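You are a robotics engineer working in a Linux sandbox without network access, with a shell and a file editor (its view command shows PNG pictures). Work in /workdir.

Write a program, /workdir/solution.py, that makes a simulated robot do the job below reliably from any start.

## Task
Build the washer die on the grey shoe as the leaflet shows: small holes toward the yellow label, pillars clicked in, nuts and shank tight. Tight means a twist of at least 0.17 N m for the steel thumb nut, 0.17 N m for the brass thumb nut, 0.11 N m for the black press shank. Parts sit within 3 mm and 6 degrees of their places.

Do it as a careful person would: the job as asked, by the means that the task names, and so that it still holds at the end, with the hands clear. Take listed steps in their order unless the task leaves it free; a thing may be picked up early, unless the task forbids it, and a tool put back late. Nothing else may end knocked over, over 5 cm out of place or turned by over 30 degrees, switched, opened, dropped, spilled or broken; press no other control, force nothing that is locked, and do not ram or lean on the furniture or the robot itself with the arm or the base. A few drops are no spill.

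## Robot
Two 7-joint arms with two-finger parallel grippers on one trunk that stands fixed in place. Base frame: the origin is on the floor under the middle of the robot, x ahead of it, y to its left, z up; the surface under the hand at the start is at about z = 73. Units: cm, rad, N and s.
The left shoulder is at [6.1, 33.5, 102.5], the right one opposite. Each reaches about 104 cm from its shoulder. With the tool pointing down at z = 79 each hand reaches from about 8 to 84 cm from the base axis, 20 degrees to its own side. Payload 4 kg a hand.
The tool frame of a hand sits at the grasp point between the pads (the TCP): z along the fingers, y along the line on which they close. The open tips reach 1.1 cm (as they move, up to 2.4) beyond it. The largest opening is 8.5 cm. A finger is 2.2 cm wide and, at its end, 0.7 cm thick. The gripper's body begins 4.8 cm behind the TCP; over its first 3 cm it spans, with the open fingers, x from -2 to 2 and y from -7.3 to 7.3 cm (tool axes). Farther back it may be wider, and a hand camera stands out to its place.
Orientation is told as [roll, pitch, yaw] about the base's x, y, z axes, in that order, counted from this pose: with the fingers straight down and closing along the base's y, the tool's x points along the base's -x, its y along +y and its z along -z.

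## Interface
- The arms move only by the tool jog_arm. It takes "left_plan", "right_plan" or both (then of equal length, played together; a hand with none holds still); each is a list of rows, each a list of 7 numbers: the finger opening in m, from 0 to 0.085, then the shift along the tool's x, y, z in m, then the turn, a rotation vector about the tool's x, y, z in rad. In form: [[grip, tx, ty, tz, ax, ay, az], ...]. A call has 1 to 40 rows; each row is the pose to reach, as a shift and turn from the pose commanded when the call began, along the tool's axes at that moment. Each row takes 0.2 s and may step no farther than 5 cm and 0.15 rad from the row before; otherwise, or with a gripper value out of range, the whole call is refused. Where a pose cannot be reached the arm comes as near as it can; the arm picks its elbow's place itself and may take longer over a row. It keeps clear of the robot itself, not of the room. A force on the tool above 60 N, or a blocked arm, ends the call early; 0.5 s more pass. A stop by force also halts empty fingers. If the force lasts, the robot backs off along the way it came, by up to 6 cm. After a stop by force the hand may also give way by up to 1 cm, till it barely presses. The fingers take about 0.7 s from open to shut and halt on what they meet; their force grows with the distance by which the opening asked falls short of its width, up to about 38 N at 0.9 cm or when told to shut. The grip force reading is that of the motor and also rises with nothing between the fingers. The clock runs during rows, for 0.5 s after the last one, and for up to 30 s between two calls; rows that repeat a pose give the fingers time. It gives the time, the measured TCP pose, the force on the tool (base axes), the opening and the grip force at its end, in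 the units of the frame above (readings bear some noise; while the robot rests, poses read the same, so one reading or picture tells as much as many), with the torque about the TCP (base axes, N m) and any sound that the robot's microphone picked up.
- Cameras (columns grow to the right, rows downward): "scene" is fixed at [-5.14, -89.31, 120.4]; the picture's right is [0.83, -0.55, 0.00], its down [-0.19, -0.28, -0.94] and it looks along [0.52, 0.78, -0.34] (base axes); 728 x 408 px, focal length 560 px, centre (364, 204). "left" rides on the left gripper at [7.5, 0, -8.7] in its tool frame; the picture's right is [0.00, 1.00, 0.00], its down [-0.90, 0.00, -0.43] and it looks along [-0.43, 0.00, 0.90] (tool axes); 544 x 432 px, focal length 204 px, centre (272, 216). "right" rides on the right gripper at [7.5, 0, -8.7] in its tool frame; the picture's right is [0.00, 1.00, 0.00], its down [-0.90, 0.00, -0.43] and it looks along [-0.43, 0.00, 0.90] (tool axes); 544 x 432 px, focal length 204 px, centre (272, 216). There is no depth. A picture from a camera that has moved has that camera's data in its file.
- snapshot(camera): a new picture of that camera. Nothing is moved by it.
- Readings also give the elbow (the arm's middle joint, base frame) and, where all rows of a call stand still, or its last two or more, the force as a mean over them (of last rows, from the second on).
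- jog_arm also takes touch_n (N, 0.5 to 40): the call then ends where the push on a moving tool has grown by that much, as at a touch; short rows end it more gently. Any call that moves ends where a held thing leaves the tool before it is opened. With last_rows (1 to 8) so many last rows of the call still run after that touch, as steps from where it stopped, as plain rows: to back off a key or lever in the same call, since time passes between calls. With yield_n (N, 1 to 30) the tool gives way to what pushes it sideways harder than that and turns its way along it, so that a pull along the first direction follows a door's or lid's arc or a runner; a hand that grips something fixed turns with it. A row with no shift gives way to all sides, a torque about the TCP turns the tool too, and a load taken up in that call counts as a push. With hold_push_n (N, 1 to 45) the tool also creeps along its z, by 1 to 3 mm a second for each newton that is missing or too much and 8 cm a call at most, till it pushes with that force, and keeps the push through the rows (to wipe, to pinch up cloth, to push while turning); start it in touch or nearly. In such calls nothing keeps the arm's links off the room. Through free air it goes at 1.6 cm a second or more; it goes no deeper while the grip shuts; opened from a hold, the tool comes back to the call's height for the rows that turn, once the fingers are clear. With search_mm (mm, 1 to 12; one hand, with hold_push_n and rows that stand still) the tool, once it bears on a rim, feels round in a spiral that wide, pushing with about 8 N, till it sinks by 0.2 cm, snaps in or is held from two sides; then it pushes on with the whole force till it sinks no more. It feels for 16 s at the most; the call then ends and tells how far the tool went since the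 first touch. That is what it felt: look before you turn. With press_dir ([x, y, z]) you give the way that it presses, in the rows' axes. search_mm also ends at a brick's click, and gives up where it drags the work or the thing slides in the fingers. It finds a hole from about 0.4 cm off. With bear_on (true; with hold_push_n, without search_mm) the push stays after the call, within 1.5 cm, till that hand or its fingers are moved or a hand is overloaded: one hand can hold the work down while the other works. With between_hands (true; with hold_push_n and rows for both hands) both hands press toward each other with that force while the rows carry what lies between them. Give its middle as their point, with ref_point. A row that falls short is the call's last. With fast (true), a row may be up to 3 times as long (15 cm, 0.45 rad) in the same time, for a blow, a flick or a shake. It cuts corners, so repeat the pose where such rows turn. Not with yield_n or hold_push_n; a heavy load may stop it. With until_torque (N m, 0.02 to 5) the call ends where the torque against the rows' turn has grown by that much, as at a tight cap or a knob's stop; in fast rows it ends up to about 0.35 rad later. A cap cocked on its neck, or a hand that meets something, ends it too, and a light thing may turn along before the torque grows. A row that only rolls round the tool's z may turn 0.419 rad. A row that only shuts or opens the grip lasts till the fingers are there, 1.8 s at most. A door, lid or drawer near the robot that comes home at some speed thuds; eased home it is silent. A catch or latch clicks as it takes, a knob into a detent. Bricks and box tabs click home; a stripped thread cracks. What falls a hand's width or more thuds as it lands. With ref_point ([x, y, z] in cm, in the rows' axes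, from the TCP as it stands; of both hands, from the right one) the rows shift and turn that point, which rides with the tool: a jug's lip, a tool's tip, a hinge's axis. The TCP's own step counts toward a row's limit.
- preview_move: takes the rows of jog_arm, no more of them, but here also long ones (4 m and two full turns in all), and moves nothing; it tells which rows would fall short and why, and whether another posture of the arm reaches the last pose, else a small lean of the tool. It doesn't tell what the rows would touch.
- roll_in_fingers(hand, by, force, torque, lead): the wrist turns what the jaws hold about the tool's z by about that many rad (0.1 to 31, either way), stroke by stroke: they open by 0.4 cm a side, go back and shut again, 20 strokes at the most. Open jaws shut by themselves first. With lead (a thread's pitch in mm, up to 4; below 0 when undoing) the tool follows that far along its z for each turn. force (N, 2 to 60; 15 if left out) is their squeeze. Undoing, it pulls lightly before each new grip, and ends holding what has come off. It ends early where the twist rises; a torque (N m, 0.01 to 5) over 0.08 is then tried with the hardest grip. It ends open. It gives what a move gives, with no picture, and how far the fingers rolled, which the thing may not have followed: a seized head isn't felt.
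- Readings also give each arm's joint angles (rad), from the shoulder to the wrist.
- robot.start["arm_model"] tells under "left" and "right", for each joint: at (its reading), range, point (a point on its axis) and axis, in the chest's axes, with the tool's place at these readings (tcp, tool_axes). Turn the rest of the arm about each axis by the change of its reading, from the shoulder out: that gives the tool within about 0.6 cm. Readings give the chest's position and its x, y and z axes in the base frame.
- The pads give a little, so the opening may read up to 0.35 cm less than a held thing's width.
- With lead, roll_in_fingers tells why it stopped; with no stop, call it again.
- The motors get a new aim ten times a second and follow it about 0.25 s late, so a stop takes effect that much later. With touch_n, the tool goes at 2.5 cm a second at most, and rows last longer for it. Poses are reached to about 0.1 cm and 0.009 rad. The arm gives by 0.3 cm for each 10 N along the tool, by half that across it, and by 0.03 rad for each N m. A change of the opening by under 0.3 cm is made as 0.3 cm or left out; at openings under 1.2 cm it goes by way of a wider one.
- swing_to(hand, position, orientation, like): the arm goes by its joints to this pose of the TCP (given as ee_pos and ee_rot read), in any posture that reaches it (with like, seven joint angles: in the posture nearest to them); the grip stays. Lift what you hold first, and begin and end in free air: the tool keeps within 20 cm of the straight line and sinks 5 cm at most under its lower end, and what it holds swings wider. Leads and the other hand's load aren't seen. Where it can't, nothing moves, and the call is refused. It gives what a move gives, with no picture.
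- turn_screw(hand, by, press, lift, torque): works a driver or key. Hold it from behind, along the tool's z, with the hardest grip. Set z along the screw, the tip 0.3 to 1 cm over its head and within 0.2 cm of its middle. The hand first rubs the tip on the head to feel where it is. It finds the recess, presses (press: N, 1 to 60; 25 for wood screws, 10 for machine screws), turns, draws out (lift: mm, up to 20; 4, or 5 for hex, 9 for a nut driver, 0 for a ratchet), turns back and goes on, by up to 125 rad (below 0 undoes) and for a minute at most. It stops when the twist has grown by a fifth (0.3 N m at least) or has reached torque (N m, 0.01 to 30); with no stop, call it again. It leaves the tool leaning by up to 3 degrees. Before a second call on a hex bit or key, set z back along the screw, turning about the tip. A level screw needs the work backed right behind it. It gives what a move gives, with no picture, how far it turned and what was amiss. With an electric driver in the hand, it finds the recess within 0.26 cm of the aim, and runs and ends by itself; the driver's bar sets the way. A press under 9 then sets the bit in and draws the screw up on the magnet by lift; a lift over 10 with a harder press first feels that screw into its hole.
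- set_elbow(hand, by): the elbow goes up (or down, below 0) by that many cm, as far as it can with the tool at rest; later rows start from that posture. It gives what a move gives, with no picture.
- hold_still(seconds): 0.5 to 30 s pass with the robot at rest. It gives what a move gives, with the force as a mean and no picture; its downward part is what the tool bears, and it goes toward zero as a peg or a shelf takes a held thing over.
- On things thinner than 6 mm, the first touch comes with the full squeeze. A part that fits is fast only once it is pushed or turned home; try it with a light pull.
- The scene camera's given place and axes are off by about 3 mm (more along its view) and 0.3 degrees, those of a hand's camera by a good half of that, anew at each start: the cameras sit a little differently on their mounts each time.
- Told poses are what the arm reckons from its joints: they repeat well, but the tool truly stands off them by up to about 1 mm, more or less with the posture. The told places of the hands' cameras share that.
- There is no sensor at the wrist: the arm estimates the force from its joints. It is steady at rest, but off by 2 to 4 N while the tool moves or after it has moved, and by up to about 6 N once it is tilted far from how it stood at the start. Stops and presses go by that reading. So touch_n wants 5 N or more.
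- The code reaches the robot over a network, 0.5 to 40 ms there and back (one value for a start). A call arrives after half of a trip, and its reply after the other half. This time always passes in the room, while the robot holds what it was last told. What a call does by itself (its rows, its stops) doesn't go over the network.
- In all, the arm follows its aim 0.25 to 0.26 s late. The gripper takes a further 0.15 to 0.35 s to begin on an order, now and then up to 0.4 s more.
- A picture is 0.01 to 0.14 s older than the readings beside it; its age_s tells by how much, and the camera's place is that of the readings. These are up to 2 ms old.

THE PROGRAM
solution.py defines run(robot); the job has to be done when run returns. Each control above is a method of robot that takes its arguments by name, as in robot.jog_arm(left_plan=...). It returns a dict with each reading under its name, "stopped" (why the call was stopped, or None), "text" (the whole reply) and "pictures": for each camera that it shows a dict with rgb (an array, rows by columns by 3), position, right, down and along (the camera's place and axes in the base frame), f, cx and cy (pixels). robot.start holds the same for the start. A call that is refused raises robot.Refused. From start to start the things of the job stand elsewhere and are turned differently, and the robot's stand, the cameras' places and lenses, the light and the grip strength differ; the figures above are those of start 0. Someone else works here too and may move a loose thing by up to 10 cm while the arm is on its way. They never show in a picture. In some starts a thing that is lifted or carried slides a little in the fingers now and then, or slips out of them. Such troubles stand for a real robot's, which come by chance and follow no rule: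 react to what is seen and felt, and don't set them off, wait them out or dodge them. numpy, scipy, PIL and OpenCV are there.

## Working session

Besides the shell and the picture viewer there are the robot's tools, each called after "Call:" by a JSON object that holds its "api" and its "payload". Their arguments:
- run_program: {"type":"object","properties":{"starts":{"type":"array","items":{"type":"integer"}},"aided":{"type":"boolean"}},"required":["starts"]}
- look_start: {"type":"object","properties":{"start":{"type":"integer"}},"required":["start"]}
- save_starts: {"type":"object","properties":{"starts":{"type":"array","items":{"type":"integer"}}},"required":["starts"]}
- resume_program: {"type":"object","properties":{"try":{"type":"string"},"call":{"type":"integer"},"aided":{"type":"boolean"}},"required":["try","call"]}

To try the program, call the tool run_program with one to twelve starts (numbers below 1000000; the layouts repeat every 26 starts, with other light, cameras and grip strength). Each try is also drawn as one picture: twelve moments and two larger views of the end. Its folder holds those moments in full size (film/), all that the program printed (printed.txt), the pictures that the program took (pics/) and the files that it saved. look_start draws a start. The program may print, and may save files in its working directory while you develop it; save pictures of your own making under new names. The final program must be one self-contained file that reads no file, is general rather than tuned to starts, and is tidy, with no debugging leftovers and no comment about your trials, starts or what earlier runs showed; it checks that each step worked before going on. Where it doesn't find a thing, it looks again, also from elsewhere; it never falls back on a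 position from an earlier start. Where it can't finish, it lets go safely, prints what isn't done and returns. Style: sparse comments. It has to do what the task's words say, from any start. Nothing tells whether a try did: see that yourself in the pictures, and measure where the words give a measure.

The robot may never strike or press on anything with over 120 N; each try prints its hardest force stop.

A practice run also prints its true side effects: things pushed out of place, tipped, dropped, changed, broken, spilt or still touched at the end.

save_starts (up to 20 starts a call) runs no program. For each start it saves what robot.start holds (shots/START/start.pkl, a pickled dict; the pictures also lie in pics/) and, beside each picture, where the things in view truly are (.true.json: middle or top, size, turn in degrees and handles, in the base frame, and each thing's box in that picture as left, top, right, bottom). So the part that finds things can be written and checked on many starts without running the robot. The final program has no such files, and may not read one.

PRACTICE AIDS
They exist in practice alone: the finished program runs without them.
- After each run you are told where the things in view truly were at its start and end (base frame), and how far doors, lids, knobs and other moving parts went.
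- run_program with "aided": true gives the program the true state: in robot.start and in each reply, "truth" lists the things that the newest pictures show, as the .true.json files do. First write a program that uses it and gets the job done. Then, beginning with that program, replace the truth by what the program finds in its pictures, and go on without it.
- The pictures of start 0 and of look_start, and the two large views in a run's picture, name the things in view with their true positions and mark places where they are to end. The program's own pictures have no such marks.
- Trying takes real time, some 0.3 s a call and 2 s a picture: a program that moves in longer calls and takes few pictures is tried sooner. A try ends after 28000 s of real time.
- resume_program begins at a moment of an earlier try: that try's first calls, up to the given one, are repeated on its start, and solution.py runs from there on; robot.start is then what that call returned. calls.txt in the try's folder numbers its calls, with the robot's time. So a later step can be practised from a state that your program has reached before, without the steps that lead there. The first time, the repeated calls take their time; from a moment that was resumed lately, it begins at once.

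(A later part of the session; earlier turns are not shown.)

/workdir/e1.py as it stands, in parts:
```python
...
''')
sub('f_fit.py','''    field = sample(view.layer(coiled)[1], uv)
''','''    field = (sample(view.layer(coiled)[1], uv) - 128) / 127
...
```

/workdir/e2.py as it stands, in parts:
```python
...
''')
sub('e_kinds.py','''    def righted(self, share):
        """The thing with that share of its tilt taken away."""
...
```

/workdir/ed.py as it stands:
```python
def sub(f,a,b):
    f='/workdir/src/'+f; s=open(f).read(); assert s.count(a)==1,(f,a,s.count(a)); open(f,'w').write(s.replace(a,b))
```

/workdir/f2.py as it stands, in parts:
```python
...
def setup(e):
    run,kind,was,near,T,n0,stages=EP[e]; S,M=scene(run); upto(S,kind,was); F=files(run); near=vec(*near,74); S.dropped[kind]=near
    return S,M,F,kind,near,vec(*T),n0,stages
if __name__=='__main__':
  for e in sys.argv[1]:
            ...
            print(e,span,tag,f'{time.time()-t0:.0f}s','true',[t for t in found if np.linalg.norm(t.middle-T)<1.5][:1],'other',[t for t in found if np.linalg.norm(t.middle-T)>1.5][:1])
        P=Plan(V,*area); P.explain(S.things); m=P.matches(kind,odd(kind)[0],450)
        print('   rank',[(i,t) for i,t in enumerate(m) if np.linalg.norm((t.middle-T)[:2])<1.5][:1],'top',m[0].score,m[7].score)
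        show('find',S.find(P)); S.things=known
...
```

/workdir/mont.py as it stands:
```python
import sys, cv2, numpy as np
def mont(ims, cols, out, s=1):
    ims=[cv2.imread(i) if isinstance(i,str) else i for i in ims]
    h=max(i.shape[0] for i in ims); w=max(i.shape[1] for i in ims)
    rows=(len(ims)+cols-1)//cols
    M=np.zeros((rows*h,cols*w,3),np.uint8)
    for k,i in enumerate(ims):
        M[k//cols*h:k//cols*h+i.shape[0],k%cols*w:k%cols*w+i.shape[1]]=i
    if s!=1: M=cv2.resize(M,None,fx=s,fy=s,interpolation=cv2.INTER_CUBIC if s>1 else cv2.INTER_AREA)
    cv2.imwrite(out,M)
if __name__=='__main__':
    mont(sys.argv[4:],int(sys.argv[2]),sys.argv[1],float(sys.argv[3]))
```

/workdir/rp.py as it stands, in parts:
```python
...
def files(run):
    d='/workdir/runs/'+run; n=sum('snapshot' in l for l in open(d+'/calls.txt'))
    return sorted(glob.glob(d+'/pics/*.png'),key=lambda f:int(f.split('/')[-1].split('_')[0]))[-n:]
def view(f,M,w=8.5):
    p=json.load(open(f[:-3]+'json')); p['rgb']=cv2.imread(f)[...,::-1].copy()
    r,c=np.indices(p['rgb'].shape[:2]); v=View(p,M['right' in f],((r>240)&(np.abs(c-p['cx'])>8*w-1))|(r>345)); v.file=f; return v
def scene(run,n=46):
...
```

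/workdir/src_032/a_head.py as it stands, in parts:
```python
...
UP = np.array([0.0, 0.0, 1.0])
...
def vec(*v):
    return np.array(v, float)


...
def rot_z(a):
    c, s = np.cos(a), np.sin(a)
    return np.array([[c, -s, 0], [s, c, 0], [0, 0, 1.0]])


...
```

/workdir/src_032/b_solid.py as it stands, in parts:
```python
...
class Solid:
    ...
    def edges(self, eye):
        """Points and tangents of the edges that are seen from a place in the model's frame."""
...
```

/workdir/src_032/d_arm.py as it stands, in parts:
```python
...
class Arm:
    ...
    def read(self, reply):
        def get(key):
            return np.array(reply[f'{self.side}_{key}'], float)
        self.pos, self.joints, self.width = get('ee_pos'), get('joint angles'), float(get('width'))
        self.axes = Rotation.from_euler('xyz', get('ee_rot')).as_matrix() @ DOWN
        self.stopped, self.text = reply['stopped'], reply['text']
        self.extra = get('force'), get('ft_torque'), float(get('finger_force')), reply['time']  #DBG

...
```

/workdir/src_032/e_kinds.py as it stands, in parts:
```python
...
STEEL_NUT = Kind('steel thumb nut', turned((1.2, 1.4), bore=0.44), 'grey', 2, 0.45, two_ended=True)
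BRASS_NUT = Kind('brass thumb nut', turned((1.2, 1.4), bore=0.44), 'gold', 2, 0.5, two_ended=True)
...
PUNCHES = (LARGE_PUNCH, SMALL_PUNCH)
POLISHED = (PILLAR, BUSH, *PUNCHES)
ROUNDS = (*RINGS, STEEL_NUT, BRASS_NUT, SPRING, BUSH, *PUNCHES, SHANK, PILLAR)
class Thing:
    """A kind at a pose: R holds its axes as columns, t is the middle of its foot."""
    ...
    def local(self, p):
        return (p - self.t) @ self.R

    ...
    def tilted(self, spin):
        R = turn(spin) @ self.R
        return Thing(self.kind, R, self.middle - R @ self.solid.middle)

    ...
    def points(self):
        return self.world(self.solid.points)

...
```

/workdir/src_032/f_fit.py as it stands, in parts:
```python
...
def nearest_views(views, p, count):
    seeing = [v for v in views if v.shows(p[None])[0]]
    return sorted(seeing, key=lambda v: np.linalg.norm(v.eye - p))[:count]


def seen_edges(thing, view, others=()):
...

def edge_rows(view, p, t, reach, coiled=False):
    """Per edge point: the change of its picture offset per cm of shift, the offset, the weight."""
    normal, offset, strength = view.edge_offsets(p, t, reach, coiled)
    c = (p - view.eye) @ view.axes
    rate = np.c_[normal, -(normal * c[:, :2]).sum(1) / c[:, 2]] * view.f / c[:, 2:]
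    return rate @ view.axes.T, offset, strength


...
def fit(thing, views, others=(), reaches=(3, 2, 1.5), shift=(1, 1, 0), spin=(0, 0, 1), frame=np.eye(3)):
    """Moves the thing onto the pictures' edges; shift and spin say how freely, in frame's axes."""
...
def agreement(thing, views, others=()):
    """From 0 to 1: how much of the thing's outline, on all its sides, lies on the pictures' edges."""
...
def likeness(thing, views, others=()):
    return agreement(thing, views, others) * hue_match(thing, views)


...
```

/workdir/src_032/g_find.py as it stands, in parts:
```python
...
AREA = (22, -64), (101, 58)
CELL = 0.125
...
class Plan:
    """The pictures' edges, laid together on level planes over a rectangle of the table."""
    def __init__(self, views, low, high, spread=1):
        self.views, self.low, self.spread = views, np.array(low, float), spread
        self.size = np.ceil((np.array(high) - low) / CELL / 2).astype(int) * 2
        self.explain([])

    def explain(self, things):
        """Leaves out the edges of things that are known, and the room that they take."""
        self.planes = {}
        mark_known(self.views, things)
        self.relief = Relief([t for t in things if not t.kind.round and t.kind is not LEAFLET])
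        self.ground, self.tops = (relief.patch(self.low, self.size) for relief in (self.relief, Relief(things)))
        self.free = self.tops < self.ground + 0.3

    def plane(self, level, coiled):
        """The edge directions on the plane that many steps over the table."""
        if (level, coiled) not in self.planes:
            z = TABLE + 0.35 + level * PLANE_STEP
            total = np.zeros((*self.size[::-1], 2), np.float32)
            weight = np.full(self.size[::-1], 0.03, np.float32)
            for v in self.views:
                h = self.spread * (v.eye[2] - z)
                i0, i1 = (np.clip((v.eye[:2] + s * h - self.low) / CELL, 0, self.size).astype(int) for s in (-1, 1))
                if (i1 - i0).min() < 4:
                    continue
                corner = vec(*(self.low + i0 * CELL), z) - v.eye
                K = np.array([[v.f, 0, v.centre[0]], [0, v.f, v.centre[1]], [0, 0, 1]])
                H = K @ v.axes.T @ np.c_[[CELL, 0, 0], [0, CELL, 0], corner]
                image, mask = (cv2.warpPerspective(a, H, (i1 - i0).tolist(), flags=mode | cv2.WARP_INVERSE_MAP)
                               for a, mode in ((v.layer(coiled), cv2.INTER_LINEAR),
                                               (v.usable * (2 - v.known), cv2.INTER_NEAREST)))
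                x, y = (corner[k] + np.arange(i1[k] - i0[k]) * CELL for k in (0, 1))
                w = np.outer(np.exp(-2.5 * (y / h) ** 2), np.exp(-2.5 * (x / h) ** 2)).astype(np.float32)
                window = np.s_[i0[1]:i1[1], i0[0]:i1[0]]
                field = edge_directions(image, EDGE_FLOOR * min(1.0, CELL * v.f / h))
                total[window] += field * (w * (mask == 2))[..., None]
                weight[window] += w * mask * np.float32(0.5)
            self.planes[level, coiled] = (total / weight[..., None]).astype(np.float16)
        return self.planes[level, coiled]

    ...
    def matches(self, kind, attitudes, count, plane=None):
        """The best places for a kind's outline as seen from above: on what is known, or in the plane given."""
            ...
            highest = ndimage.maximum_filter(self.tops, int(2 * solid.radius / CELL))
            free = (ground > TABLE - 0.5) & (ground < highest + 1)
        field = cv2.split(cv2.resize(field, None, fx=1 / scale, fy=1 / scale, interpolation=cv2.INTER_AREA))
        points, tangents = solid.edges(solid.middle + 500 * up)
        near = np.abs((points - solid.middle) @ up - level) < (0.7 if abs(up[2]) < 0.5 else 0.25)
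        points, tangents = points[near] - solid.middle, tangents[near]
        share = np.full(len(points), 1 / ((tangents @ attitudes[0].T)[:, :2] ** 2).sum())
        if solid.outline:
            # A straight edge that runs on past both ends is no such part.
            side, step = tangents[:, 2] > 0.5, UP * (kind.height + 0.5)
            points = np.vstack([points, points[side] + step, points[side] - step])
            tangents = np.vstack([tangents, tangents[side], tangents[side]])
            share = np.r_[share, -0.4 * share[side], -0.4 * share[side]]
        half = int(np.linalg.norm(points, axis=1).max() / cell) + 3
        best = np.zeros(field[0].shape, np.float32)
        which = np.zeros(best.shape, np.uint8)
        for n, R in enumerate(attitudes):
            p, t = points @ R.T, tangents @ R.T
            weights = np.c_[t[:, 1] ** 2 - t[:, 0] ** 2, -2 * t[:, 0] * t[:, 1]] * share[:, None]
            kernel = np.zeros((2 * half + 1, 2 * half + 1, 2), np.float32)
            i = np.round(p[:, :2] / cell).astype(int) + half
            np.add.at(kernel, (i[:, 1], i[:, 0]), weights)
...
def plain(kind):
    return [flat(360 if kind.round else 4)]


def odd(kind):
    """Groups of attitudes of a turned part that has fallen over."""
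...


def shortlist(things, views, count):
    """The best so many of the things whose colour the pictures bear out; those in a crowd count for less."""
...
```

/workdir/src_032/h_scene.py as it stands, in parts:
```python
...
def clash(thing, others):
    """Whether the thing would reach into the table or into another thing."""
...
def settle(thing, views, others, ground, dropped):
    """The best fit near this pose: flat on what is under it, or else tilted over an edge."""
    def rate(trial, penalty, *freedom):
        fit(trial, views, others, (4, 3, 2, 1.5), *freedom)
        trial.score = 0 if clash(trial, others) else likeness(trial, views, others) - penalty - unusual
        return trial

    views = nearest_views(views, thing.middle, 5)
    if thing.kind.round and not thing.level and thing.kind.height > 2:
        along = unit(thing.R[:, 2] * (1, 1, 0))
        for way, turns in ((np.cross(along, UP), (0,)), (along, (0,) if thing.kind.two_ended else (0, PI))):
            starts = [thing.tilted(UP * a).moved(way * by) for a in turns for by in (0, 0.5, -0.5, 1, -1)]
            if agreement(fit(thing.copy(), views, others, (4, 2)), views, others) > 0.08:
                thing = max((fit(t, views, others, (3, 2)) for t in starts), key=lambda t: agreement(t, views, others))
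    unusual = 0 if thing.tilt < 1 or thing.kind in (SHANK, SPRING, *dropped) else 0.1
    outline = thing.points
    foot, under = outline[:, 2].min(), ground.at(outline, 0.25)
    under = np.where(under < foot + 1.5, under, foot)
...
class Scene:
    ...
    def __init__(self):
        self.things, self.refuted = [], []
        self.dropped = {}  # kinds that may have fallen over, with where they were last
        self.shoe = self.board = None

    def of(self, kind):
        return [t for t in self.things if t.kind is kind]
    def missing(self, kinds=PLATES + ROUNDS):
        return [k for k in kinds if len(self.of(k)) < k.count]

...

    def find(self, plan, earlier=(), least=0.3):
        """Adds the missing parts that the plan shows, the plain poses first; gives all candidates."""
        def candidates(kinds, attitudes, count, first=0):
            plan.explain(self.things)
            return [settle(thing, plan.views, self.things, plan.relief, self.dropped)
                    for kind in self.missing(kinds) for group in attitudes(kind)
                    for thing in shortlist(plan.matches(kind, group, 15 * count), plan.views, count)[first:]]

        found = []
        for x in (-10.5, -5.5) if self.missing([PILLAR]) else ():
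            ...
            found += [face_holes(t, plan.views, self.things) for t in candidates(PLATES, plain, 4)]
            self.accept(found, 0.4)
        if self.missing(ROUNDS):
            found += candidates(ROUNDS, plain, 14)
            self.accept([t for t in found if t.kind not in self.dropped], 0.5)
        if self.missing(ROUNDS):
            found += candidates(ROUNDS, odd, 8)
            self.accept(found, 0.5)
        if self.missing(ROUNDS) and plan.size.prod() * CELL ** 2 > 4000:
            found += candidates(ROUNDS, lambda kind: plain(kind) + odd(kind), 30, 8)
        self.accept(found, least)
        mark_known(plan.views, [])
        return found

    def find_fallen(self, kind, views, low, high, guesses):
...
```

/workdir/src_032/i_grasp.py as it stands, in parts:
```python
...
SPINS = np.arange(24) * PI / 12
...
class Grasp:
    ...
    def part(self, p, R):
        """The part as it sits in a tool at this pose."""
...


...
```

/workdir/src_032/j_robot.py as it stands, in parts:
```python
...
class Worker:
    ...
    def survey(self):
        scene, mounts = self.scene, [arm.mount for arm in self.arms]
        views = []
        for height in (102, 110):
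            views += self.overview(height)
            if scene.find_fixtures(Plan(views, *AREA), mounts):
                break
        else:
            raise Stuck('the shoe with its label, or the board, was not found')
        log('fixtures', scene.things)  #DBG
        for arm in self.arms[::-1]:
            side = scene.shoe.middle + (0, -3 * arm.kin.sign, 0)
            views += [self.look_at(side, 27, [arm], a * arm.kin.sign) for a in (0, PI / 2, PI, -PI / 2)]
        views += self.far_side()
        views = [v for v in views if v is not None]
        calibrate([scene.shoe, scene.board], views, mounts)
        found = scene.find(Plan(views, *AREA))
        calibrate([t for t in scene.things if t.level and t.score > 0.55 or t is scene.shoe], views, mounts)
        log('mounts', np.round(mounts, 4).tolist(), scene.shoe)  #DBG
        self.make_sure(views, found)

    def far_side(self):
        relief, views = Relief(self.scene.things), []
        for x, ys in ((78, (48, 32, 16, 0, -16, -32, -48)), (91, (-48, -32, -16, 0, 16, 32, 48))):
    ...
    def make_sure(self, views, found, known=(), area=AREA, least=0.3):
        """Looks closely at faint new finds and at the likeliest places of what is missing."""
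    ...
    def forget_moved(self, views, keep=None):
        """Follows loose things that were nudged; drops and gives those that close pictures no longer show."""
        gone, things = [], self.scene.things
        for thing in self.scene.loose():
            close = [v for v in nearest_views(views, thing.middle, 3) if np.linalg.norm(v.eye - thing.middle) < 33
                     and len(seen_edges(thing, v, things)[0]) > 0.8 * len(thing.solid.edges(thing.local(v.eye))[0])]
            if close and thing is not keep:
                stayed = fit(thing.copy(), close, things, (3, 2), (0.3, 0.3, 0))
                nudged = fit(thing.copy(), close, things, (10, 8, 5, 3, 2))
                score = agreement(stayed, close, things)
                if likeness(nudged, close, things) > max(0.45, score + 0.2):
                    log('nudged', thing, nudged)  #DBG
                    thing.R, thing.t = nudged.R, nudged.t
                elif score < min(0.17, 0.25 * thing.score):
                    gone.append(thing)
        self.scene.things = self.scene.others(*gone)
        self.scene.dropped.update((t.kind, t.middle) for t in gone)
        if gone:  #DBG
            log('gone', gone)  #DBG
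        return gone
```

View /workdir/v/a.png

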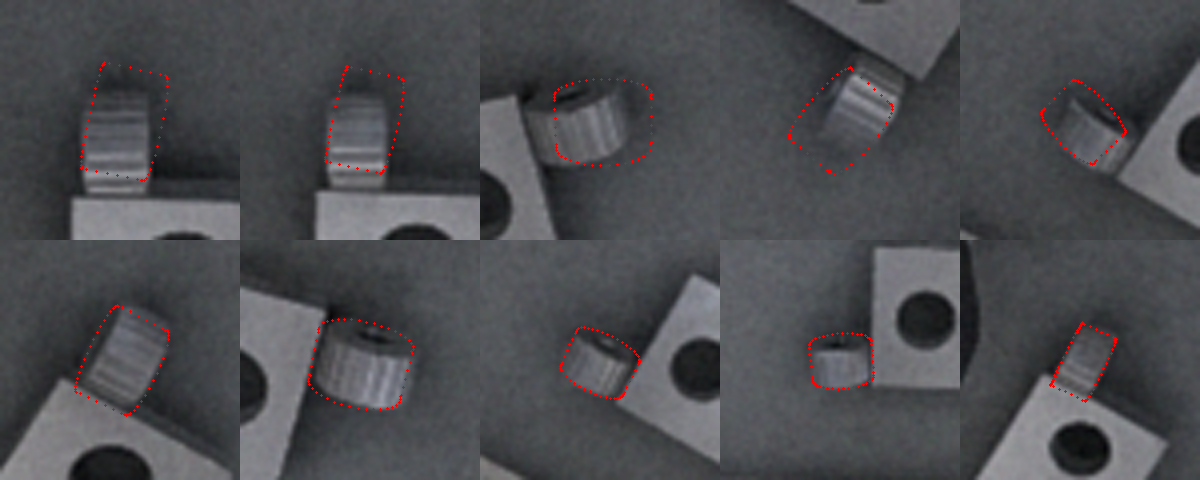

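```bash
cd /workdir && free -m | head -2; for r in 025_start43 029_start100; do grep -o "rss [0-9]*" runs/$r/log.txt | sed -n '1p;$p' | tr '\n' ' '; done; echo; grep -n "DBG" src/j_robot.py src/h_scene.py src/g_find.py | cut -c1-170; cat an.py | head -30 | cut -c1-220; python3 ep.py 2>&1 | cut -c1-130 | tail -60
```

```text
               total        used        free      shared  buff/cache   available
Mem:            3984         384        3409          13         447        3599
rss 265 rss 265 rss 250 rss 250 
src/j_robot.py:132:                    log('look failed', __import__('sys').exc_info()[1])  #DBG
src/j_robot.py:173:        log('fixtures', scene.things)  #DBG
src/j_robot.py:182:        log('mounts', np.round(mounts, 4).tolist(), scene.shoe)  #DBG
src/j_robot.py:203:            log('faint', faint, 'missing', [k.name for k in scene.missing()])  #DBG
src/j_robot.py:240:            log('search', span, scene.others(*known), 'missing', [k.name for k in scene.missing()])  #DBG
src/j_robot.py:256:                    log('nudged', thing, nudged)  #DBG
src/j_robot.py:262:        if gone:  #DBG
src/j_robot.py:263:            log('gone', gone)  #DBG
src/h_scene.py:190:        log('  fallen', sorted(found, key=lambda t: -t.score)[:3])  #DBG
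src/h_scene.py:201:        log('  seated?', places)  #DBG
import sys,glob,pickle,time
for f in sorted(glob.glob('/workdir/src/[a-y]*.py'))+['/workdir/src/z_dbg.py']: exec(compile(open(f).read(),f,'exec'))
from mont import mont
from PIL import Image
NM={'steel die plate':DIE,'small die ring':SMALL_RING,'large die ring':LARGE_RING,'blue stripper plate':STRIPPER,'long punch plate':HOLDER,'green spacer plate':SPACER,'red top plate':TOP,'small round punch':SMALL_PUNCH,'
RGB=True
class Run:
    def __init__(s,name):
        s.dir=f'/workdir/runs/{name}'; s.notes=read_notes(s.dir); s.vn={x[1]:x for x in s.notes if x[0]=='view'}
        s.files=sorted(glob.glob(s.dir+'/pics/*.png'),key=lambda f:int(os.path.basename(f).split('_')[0])); s.files=[f for f in s.files if not os.path.basename(f).startswith('000')]
        s.order=sorted(s.vn)
    def view(s,n,mount,blind=True):
        x=s.vn[n]; pic=dict(x[4]); pic['rgb']=np.array(Image.open(s.files[s.order.index(n)]).convert('RGB'))
        rows,columns=np.indices(pic['rgb'].shape[:2])
        v=View(pic,mount,((rows>240)&(np.abs(columns-pic['cx'])>8*x[3]-1))|(rows>345) if blind else None); v.n=n; v.rgb=pic['rgb'] if RGB else None
        return v
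    def truth(s,n,thing):
        T=[t for t in s.vn[n][5] or [] if NM.get(t['name']) is thing.kind]
        return min(T,key=lambda t:np.linalg.norm(t['centre']-thing.middle)) if T else None
def draw(v,objs,half=40,k=4,lab='',at=None,others=()):
    uv0=v.project(objs[0].middle if at is None else at); M=np.array([[k,0,-k*(uv0[0]-half)],[0,k,-k*(uv0[1]-half)]])
    im=cv2.warpAffine(v.rgb[...,::-1].copy(),M,(int(2*half*k),int(2*half*k)),flags=cv2.INTER_CUBIC)
    for o,c in zip(objs,[(255,0,255),(0,255,0),(255,255,0),(0,255,255)]*9):
        for q in v.project(seen_edges(o,v,others)[0])@M[:,:2].T+M[:,2]: cv2.circle(im,(int(round(q[0])),int(round(q[1]))),1,c,-1)
    cv2.putText(im,lab,(2,12),0,.45,(0,255,0)); return im
58 014_start2 633 [643, 653, 747] 755 large die ring None [58.1, 13.9, 76.4] 32
59 014_start3 326 [337, 356, 452] 457 guide pillar [58.  2.] [44.1, -6.6, 73.8] 90
60 014_start3 609 [617, 627] 627 guide pillar [50. -7.] [44.2, 0.6, 78.0] 0
61 014_start3 676 [687] 687 die spring [57.  1.] [45.4, -2.4, 74.3] 90
62 014_start3 767 [778, 788, 884] 892 guide bush [58.  2.] [75.9, -5.3, 74.3] 96
63 014_start3 915 [925, 935, 1031] 1041 guide bush None None None
64 014_start6 181 [189] 189 large die ring [ 38. -21.] [34.3, -21.3, 73.6] 180
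65 014_start7 198 [210, 220] 224 large die ring [63.  9.] [63.0, 9.0, 76.4] 32
66 014_start7 275 [287, 297] 301 large die ring [63.  9.] [63.0, 8.9, 76.4] 32
67 014_start7 329 [340] 340 large die ring [53. 20.] [54.0, 16.1, 73.6] 0
68 014_start7 380 [398] 398 small die ring [81. 11.] [75.9, 4.0, 73.6] 0
69 014_start7 609 [620] 620 die spring [51. 12.] [46.8, 13.5, 74.3] 90
70 014_start7 729 [736] 740 guide bush [ 35. -14.] [41.7, -19.7, 74.3] 96
71 014_start7 801 [813] 813 punch plate [56.  9.] [46.5, 9.7, 74.5] 129
72 014_start7 822 [834] 834 punch plate [49.  9.] [49.1, 8.8, 75.1] 0
73 014_start7 899 [907] 914 large punch [74. -8.] [71.3, 4.8, 74.1] 86
74 014_start7 942 [957] 961 large punch [47.  6.] [49.5, 7.9, 74.1] 86
75 014_start7 996 [1009, 1019, 1114] 1121 large punch [63.  9.] [76.9, 3.1, 74.1] 86
76 014_start7 1189 [1201, 1211, 1306] 1316 small punch None [40.3, -25.8, 73.6] 86
77 014_start9 129 [140] 140 die plate [42.  6.] [34.7, 1.9, 73.6] 0
78 014_start9 668 [680] 680 spacer plate [52.  5.] [46.3, 10.6, 73.4] 180
79 014_start9 728 [740] 740 top plate [52.  5.] [38.0, 4.9, 73.6] 0
80 014_start9 788 [799] 803 brass thumb nut [57. -1.] None None
81 014_start9 909 [920] 920 press shank [56.  4.] None None
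82 015_start13 306 [313] 313 stripper plate [47. 38.] None None
83 015_start13 568 [576] 576 punch plate [75. 40.] None None
84 015_start15 152 [160] 160 large die ring [ 61. -33.] None None
85 015_start15 232 [244] 244 stripper plate [43. 23.] None None
86 015_start15 252 [265] 265 stripper plate [43. 15.] None None
87 015_start15 715 [723] 723 brass thumb nut [ 47. -27.] None None
88 015_start15 748 [757] 757 press shank [ 74. -23.] None None
89 015_start15 757 [764] 764 press shank [ 74. -23.] None None
90 015_start16 404 [412] 412 steel thumb nut [ 52. -17.] None None
91 015_start16 544 [552] 552 die spring [ 41. -21.] None None
92 015_start16 656 [664] 664 guide bush [ 61. -18.] None None
93 015_start17 116 [127] 127 die plate [44. -6.] None None
94 015_start17 301 [308] 308 steel thumb nut [ 54. -33.] None None
95 015_start17 847 [854] 854 press shank [ 67. -18.] None None
96 015_start17 866 [880] 880 press shank [ 52. -14.] None None
97 015_start18 175 [186] 186 large die ring [42. 12.] None None
98 015_start18 264 [276] 276 stripper plate [48. 24.] None None
99 015_start18 365 [373] 373 steel thumb nut [38.  6.] None None
100 015_start19 347 [359, 369, 475] 525 steel thumb nut None None None
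101 015_start22 606 [616, 626, 718] 718 punch plate [57.  9.] None None
102 015_start22 718 [729, 740, 832] 835 punch plate None None None
103 015_start23 254 [261] 261 stripper plate [44. 41.] None None
104 015_start23 324 [336] 336 steel thumb nut [73.  2.] None None
105 015_start23 738 [751] 751 brass thumb nut [61. -3.] None None
106 015_start24 683 [695] 695 spacer plate [77. 19.] None None
107 015_start24 695 [706] 706 spacer plate [77. 19.] None None
Traceback (most recent call last):
  File "/workdir/ep.py", line 7, in <module>
    r=Run(name); L=open(d+'/log.txt').read().split('\n'); n=0; cp=None; cur=None
  File "/workdir/an.py", line 9, in __init__
    s.dir=f'/workdir/runs/{name}'; s.notes=read_notes(s.dir); s.vn={x[1]:x for x in s.notes if x[0]=='view'}
                                           ~~~~~~~~~~^^^^^^^
  File "/workdir/src/z_dbg.py", line 35, in read_notes
    with open(f'{folder}/notes.pkl', 'rb') as f:
         ~~~~^^^^^^^^^^^^^^^^^^^^^^^^^^^^^
FileNotFoundError: [Errno 2] No such file or directory: '/workdir/runs/017_start15/notes.pkl'
```

```bash
cd /workdir && python3 - <<'E'
from ed import sub
sub('g_find.py',"""        self.size = np.ceil((np.array(high) - low) / CELL / 2).astype(int) * 2
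""","""        self.size = np.ceil((np.array(high) - low) / CELL / 2).astype(int) * 2
        self.old = ()  # planes over the whole table with edges that are not to count
""")
sub('g_find.py',"""            self.planes[level, coiled] = (total / weight[..., None]).astype(np.float16)
""","""            total /= weight[..., None]
            if 0 <= level < len(self.old) and not coiled:
                old = cv2.warpAffine(self.old[level].astype(np.float32), np.c_[np.eye(2), (AREA[0] - self.low) / CELL],
                                     self.size.tolist())
                total *= 1 - np.clip((total * old).sum(-1) / ((total ** 2).sum(-1) + 1e-4), 0, 1)[..., None]
            self.planes[level, coiled] = total.astype(np.float16)
""")
sub('g_find.py',"""            points = np.vstack([points, points[side] + step, points[side] - step])
            tangents = np.vstack([tangents, tangents[side], tangents[side]])
            share = np.r_[share, -0.4 * share[side], -0.4 * share[side]]
""","""            points = np.vstack([points, points[side] + step, points[side] - step, points[side] * (0.35, 0.35, 0.7)])
            tangents = np.vstack([tangents] + [tangents[side]] * 3)
            share = np.r_[share, np.outer((-0.4, -0.4, KN * (kind in KNURLED)), share[side]).ravel()]
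""")
sub('g_find.py',"# A straight edge that runs on past both ends is no such part.","# A straight edge that runs on past both ends is no such part; a knurl has more lines between its sides.")
sub('e_kinds.py',"POLISHED = (","KN = 0.8\nKNURLED = (STEEL_NUT, BRASS_NUT)\nPOLISHED = (")
sub('h_scene.py',"""    if thing.kind.round and not thing.level and thing.kind.height > 2:
""","""    if thing.kind.squat and thing.tilt > 1:
        starts = [thing.tilted(UP * a) for a in SPINS[:12:2]]
        thing = max((fit(t, views, others, (4, 2)) for t in starts), key=lambda t: agreement(t, views, others))
    elif thing.kind.round and not thing.level:
""")
sub('h_scene.py',"""        if self.missing(ROUNDS) and plan.size.prod() * CELL ** 2 > 4000:
            found += candidates(ROUNDS, lambda kind: plain(kind) + odd(kind), 30, 8)
""","""        if self.missing(ROUNDS) and plan.size.prod() * CELL ** 2 > 4000:
            found += candidates(ROUNDS, lambda kind: plain(kind) + odd(kind), 30, 8)
        if self.missing(ROUNDS) and self.clutter:
            plan.old = self.clutter
            found += candidates(ROUNDS, lambda kind: plain(kind) + odd(kind), 8)
""")
sub('h_scene.py',"""        self.shoe = self.board = None
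""","""        self.shoe = self.board = None
        self.clutter = ()  # planes with the edges that belonged to no known thing in the first pictures
""")
sub('h_scene.py',"""    def find(self, plan, earlier=(), least=0.3):
""","""    def note_clutter(self, plan):
        plan.explain(self.things)
        self.clutter = [plan.plane(level, False) for level in range(4)]

    def find(self, plan, earlier=(), least=0.3):
""")
sub('j_robot.py',"""        self.make_sure(views, found)

""","""        self.make_sure(views, found)
        scene.note_clutter(Plan(views, *AREA))

""")
s=open('rp.py').read()
s=s.replace("    return S,M\n","    S.note_clutter(Plan([view(f,M) for f in files(run)[:n]],*AREA))\n    return S,M\n"); open('rp.py','w').write(s)
s=open('f2.py').read()
s=s.replace("""        P=Plan(V,*area); P.explain(S.things); m=P.matches(kind,odd(kind)[0],450)
        print('   rank',""","""        for old in((),S.clutter):
          P=Plan(V,*area); P.old=old; P.explain(S.things); m=P.matches(kind,odd(kind)[0],450); P.old=()
          print('   rank',"""); open('f2.py','w').write(s)
E
(python3 f2.py a > o1.txt 2>&1 & python3 f2.py bc > o2.txt 2>&1; wait); cat o1.txt o2.txt | sed 's/ thumb nut//g' | cut -c1-220
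```

```text
   rank [] top 0.74760485 0.5418963
   rank [(3, <brass [72.   -8.75 75.1 ] tilt 90 yaw 168.0 s 0.47>)] top 0.5724293 0.34193778
a 15 find 6s true [<brass [71.97 -8.41 75.1 ] tilt 90 yaw -107.5 s 0.68>] other [<brass [ 67.84 -10.64  74.6 ] tilt 0 yaw 0.0 s 0.18>]
   rank [(5, <brass [71.12 -8.12 75.1 ] tilt 90 yaw 72.0 s 0.61>)] top 0.7438209 0.5989159
   rank [(7, <brass [71.62 -8.75 75.1 ] tilt 90 yaw 168.0 s 0.42>)] top 0.51521087 0.41948152
a 24 find 6s true [<brass [71.79 -8.75 74.6 ] tilt 0 yaw 0.0 s 0.17>] other [<brass [69.86 -3.13 74.6 ] tilt 0 yaw 0.0 s 0.18>]
   rank [(73, <brass [71.12 -8.25 75.1 ] tilt 90 yaw 72.0 s 0.51>)] top 0.86698157 0.7406426
   rank [] top 0.47714198 0.3937264
a 200 find 19s true [<brass [71.79 -8.81 74.6 ] tilt 0 yaw 0.0 s 0.15>] other [<brass [69.86 -3.12 74.6 ] tilt 0 yaw 0.0 s 0.17>]
   rank [(14, <steel [71.62 27.38 74.2 ] tilt 90 yaw 0.0 s 0.50>)] top 0.70814824 0.59813625
   rank [(1, <steel [72.12 27.   74.2 ] tilt 90 yaw 96.0 s 0.46>)] top 0.47405994 0.28183767
b 24 find 8s true [<steel [71.94 27.07 74.2 ] tilt 90 yaw -179.5 s 0.44>] other [<steel [51.79  0.23 73.7 ] tilt 0 yaw 0.0 s 0.15>]
   rank [(123, <steel [72.  27.  74.2] tilt 90 yaw 108.0 s 0.38>)] top 0.9492234 0.7778543
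   rank [(6, <steel [72.  27.  74.2] tilt 90 yaw 108.0 s 0.37>)] top 0.4543962 0.36106724
b 200 find 21s true [<steel [71.91 27.2  74.2 ] tilt 90 yaw 174.5 s 0.41>] other [<steel [100.33  38.26  74.2 ] tilt 90 yaw -95.7 s 0.83>]
   rank [(0, <steel [72.   26.62 74.2 ] tilt 90 yaw 0.0 s 0.54>)] top 0.54432344 0.3579598
   rank [(0, <steel [72.   26.62 74.2 ] tilt 90 yaw 0.0 s 0.45>)] top 0.44524333 0.30895564
c 15 find 3s true [<steel [71.93 26.83 74.2 ] tilt 90 yaw 6.1 s 0.30>] other [<steel [70.46 41.16 75.4 ] tilt 90 yaw 179.4 s 0.12>]
```

```bash
cd /workdir && python3 - <<'E'
from ed import sub
sub('g_find.py',"""            points = np.vstack([points, points[side] + step, points[side] - step, points[side] * (0.35, 0.35, 0.7)])
            tangents = np.vstack([tangents] + [tangents[side]] * 3)
            share = np.r_[share, np.outer((-0.4, -0.4, KN * (kind in KNURLED)), share[side]).ravel()]
""","""            points = np.vstack([points, points[side] + step, points[side] - step])
            tangents = np.vstack([tangents, tangents[side], tangents[side]])
            share = np.r_[share, -0.4 * share[side], -0.4 * share[side]]
""")
sub('g_find.py',"# A straight edge that runs on past both ends is no such part; a knurl has more lines between its sides.","# A straight edge that runs on past both ends is no such part.")
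sub('e_kinds.py',"KN = 0.8\nKNURLED = (STEEL_NUT, BRASS_NUT)\nPOLISHED = (","POLISHED = (")
E
(python3 f2.py a > o1.txt 2>&1 & python3 f2.py bc > o2.txt 2>&1; wait); cat o1.txt o2.txt | sed 's/ thumb nut//g' | cut -c1-220
```

```text
   rank [(2, <brass [71.75 -8.75 75.1 ] tilt 90 yaw 168.0 s 0.39>)] top 0.41423014 0.3558897
   rank [(0, <brass [71.75 -8.75 75.1 ] tilt 90 yaw 168.0 s 0.37>)] top 0.37189335 0.25459725
a 15 find 3s true [<brass [71.97 -8.41 75.1 ] tilt 90 yaw -107.3 s 0.68>] other [<brass [67.78 -4.64 75.1 ] tilt 90 yaw -54.3 s 0.22>]
   rank [(0, <brass [72.   -8.38 75.1 ] tilt 90 yaw 24.0 s 0.46>)] top 0.45795447 0.33494547
   rank [(0, <brass [72.   -8.38 75.1 ] tilt 90 yaw 24.0 s 0.37>)] top 0.37456527 0.2301708
a 24 find 3s true [<brass [71.92 -8.38 75.1 ] tilt 90 yaw 79.4 s 0.71>] other [<brass [72.86 -6.56 75.1 ] tilt 90 yaw -4.7 s 0.23>]
   rank [(3, <brass [72.   -8.38 75.1 ] tilt 90 yaw 24.0 s 0.46>)] top 0.53160924 0.42529362
   rank [(0, <brass [72.   -8.38 75.1 ] tilt 90 yaw 24.0 s 0.36>)] top 0.3583331 0.24910738
a 200 find 10s true [<brass [71.89 -8.39 75.1 ] tilt 90 yaw -87.8 s 0.68>] other [<brass [69.86 -3.12 74.6 ] tilt 0 yaw 0.0 s 0.17>]
   rank [(6, <steel [71.88 26.88 74.2 ] tilt 90 yaw 12.0 s 0.34>)] top 0.37026682 0.33956036
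   rank [(0, <steel [71.88 27.12 74.2 ] tilt 90 yaw 0.0 s 0.31>)] top 0.3097024 0.19097877
b 24 find 7s true [<steel [71.94 27.07 74.2 ] tilt 90 yaw 165.0 s 0.45>] other [<steel [51.79  0.23 73.7 ] tilt 0 yaw 0.0 s 0.15>]
   rank [(59, <steel [72.   26.88 74.2 ] tilt 90 yaw 108.0 s 0.30>)] top 0.5302818 0.42307383
   rank [(2, <steel [72.  27.  74.2] tilt 90 yaw 108.0 s 0.28>)] top 0.33651286 0.24660203
b 200 find 11s true [<steel [72.1  26.92 73.7 ] tilt 0 yaw -0.0 s 0.22>] other [<steel [100.5   37.88  74.2 ] tilt 90 yaw -81.9 s 0.84>]
   rank [(1, <steel [71.88 27.12 74.2 ] tilt 90 yaw 0.0 s 0.32>)] top 0.40472034 0.25427467
   rank [(1, <steel [71.88 27.12 74.2 ] tilt 90 yaw 0.0 s 0.29>)] top 0.30525443 0.20150614
c 15 find 3s true [<steel [71.89 27.19 74.2 ] tilt 90 yaw -178.6 s 0.45>] other [<steel [75.64 39.75 74.2 ] tilt 90 yaw -68.2 s 0.09>]
```

```bash
cd /workdir && cat > f4.py <<'E'
from f2 import *
S,M,F,kind,near,T,n0,st=setup('b'); V=[view(f,M) for f in F[75:126]]
P=Plan(V,*AREA); P.old=S.clutter; P.explain(S.things); m=P.matches(kind,odd(kind)[0],120)
sl=shortlist(m,V,8); print(sl)
t=m[2]; c=nearest_views(V,t.middle,5)
for a in SPINS[:12:2]:
    q=fit(t.tilted(UP*a),c,S.things,(4,2)); q.score=agreement(q,c,S.things); print(q,q.R[:,2],clash(q,S.things))
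print(settle(t,V,S.things,P.relief,S.dropped))
q=Thing(kind,rot_z(2.2)@kind.lying,vec(0,0,0)); q.t+=vec(100.3,38,74.2)-q.middle; c=nearest_views(V,q.middle,5)
print([(len(seen_edges(q,v,S.things)[0]),len(seen_edges(q,v)[0]),np.linalg.norm(v.eye-q.middle).round()) for v in c],S.things[2])
E
python3 f4.py | sed 's/ thumb nut//g; s/np.float64//g' | cut -c1-600
```

```text
[<steel [98.88 38.38 74.2 ] tilt 90 yaw 0.0 s 0.34>, <steel [72.  27.  74.2] tilt 90 yaw 108.0 s 0.28>, <steel [ 23.5  -54.62  74.2 ] tilt 90 yaw 0.0 s 0.28>, <steel [97.75 36.12 74.2 ] tilt 90 yaw 156.0 s 0.30>, <steel [23.62 31.5  74.2 ] tilt 90 yaw 96.0 s 0.26>, <steel [ 23.5  -51.88  74.2 ] tilt 90 yaw 0.0 s 0.26>, <steel [100.88  40.38  74.2 ] tilt 90 yaw 156.0 s 0.26>, <steel [23.62 -7.62 74.2 ] tilt 90 yaw 72.0 s 0.22>]
<steel [72.   27.07 74.2 ] tilt 90 yaw -31.9 s 0.24> [-0.43  0.9  -0.  ] False
<steel [72.   27.08 74.2 ] tilt 90 yaw -41.2 s 0.18> [-0.75  0.66 -0.  ] False
<steel [71.94 27.18 74.2 ] tilt 90 yaw -174.4 s 0.36> [-1.  0.  0.] False
<steel [71.9  27.12 74.2 ] tilt 90 yaw -142.4 s 0.38> [-0.99 -0.14  0.  ] False
<steel [72.   27.09 74.2 ] tilt 90 yaw 38.5 s 0.12> [-0.71 -0.7  -0.  ] False
<steel [72.14 27.07 74.2 ] tilt 90 yaw 84.5 s 0.12> [-0.14 -0.99 -0.  ] False
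<steel [71.91 27.2  74.2 ] tilt 90 yaw 174.5 s 0.41>
[(11, 44, (37.0)), (0, 55, (48.0)), (0, 53, (50.0)), (0, 55, (50.0)), (0, 55, (51.0))] <leaflet [84.81 23.47 86.21] tilt 28 yaw -1.0 s 0.79>
```

```bash
cd /workdir && python3 - <<'E'
from ed import sub
sub('h_scene.py',"""        trial.score = 0 if clash(trial, others) else likeness(trial, views, others) - penalty - unusual
        return trial
""","""        trial.score = 0 if clash(trial, others) else likeness(trial, views, others) - penalty - unusual
        if trial.score > 0.1:
            trial.score *= min(1, sum(seen_share(trial, v, others) for v in views)) ** 2
        return trial
""")
sub('f_fit.py',"def edge_rows(","""def seen_share(thing, view, others):
    return len(seen_edges(thing, view, others)[0]) / len(thing.solid.edges(thing.local(view.eye))[0])


def edge_rows(""")
sub('j_robot.py',"""            close = [v for v in nearest_views(views, thing.middle, 3) if np.linalg.norm(v.eye - thing.middle) < 33
                     and len(seen_edges(thing, v, things)[0]) > 0.8 * len(thing.solid.edges(thing.local(v.eye))[0])]
""","""            close = [v for v in nearest_views(views, thing.middle, 3)
                     if np.linalg.norm(v.eye - thing.middle) < 33 and seen_share(thing, v, things) > 0.8]
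""")
E
sed -n 40,70p mock.py | cut -c1-200; cat mock4.py | cut -c1-220; python3 f2.py b | grep find | sed 's/ thumb nut//g'
```

```text
    L,M0,_=pickle.load(open(f'v/scene{s}.pkl','rb')); S=job.scene
    S.things=[Thing(K[n],r,t) for n,r,t in L]; S.shoe,S.board=S.things[:2]
    def loc(m): R.hold=m.grasp.width; return True
    job.locate=loc; job.search=lambda *a: None; job.survey=lambda: None; job.sits=lambda *a: True; job.regard=lambda *a: 0
    job.active=job.arms[1]
    return R,job
if __name__=='__main__':
  for s in map(int,sys.argv[1:]):
    R,job=mk(s); print('START',s,job.scene.shoe,[k.name for k in job.scene.missing()])
    for a in job.arms: job.park(a)
    while 1:
        try: job.build(); break
        except Stuck as e:
            print('   STUCK',e); job.active.load=None
            next(x for st in job.steps for x in st if not x.done).done=True
    job.clear_away()
    print('calls',R.n)
# random drops, executed with noisy locate
exec(open('/workdir/st.py').read())
def log(*a,**k):
    if a[0].startswith('MOVE'): EV.append('slide' if 'slide' in a[0] else 'seat' if a[3]=='seat' else 'set')
    elif a[0] in('TROUBLE','LOST'): EV.append(str(a[1]))
def checkpoint(*a): pass
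g=np.random.default_rng(int(sys.argv[1])); runs=[r.split('/')[-1] for r in glob.glob('/workdir/runs/020*') if '44' not in r]
for it in range(int(sys.argv[2])):
    run=runs[g.integers(len(runs))]
    ns=[x[1] for x in read_notes('/workdir/runs/'+run) if x[0]=='state' and not any(a[4] for a in x[6]) and not x[7] and all(d==t for s in x[4] for t,d in s)]
    n=ns[g.integers(len(ns))]; R,job=at(run,n); S=job.scene; EV=[]
    todo=[s for st in job.steps for s in st if not s.done]; kind=todo[0].kind
    parts=[t for t in S.loose() if t.kind is kind]
    if not parts: continue
    for s in todo[1:]: s.done=True
    S.things=S.others(*parts); S.missing=lambda *a:[]
    for _ in range(200):
        A=rot_z(g.uniform(0,7))@(kind.lying if kind.round and g.random()<.8 else np.eye(3))
        w=g.random(); mid=parts[0].middle*w+S.shoe.t*(1-w)+g.normal(0,7,3)
        t=Thing(kind,A,mid-A@kind.solid.middle); P=t.world(kind.solid.points); h=Relief(S.things).at(P)
        t.t[2]+=(h-P[:,2]).max()
        if h.max()-h.min()<.05 and h.max()<TABLE+1 and mid[0]>27: break
    t.score=.7; S.things.append(t)
    def loc(m):
        R.hold=m.grasp.width; th=m.thing
        seen=th.tilted(UP*g.normal(0,.04 if th.tilt>1 else .003)).moved(np.r_[g.normal(0,.05,2),0]); m.stance=m.stance.carried(th,seen); p,A=m.grasp.on(m.stance)
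        if not all(m.arm.kin.reaches(p+UP*r,A,.4) for r in (0,LOOK_RISE)): th.R,th.t=seen.R,seen.t; EV.append('replan'); return False
        return True
    job.locate=loc; job.slide=lambda t:(job.touch_down(t,0),setattr(t.thing,'t',t.thing.t+t.shift),t.arm.lift(4))
    def sec(seat): seat.done=True
    job.secure=sec; t0=time.time(); d=repr(t)
    try: job.build()
    except Stuck as e: EV.append('STUCK '+str(e))
    print(run,n,d[:-8],f'{time.time()-t0:.0f}s',*[f'{k}x{len(list(v))}' for k,v in itertools.groupby(EV)][:8],flush=True)
b 24 find 7s true [<steel [71.94 27.07 74.2 ] tilt 90 yaw 165.0 s 0.45>] other [<steel [51.79  0.23 73.7 ] tilt 0 yaw 0.0 s 0.15>]
b 200 find 20s true [<steel [71.9 27.2 74.2] tilt 90 yaw 175.2 s 0.41>] other [<steel [ 44.42 -33.78  73.7 ] tilt 0 yaw 0.0 s 0.31>]
```

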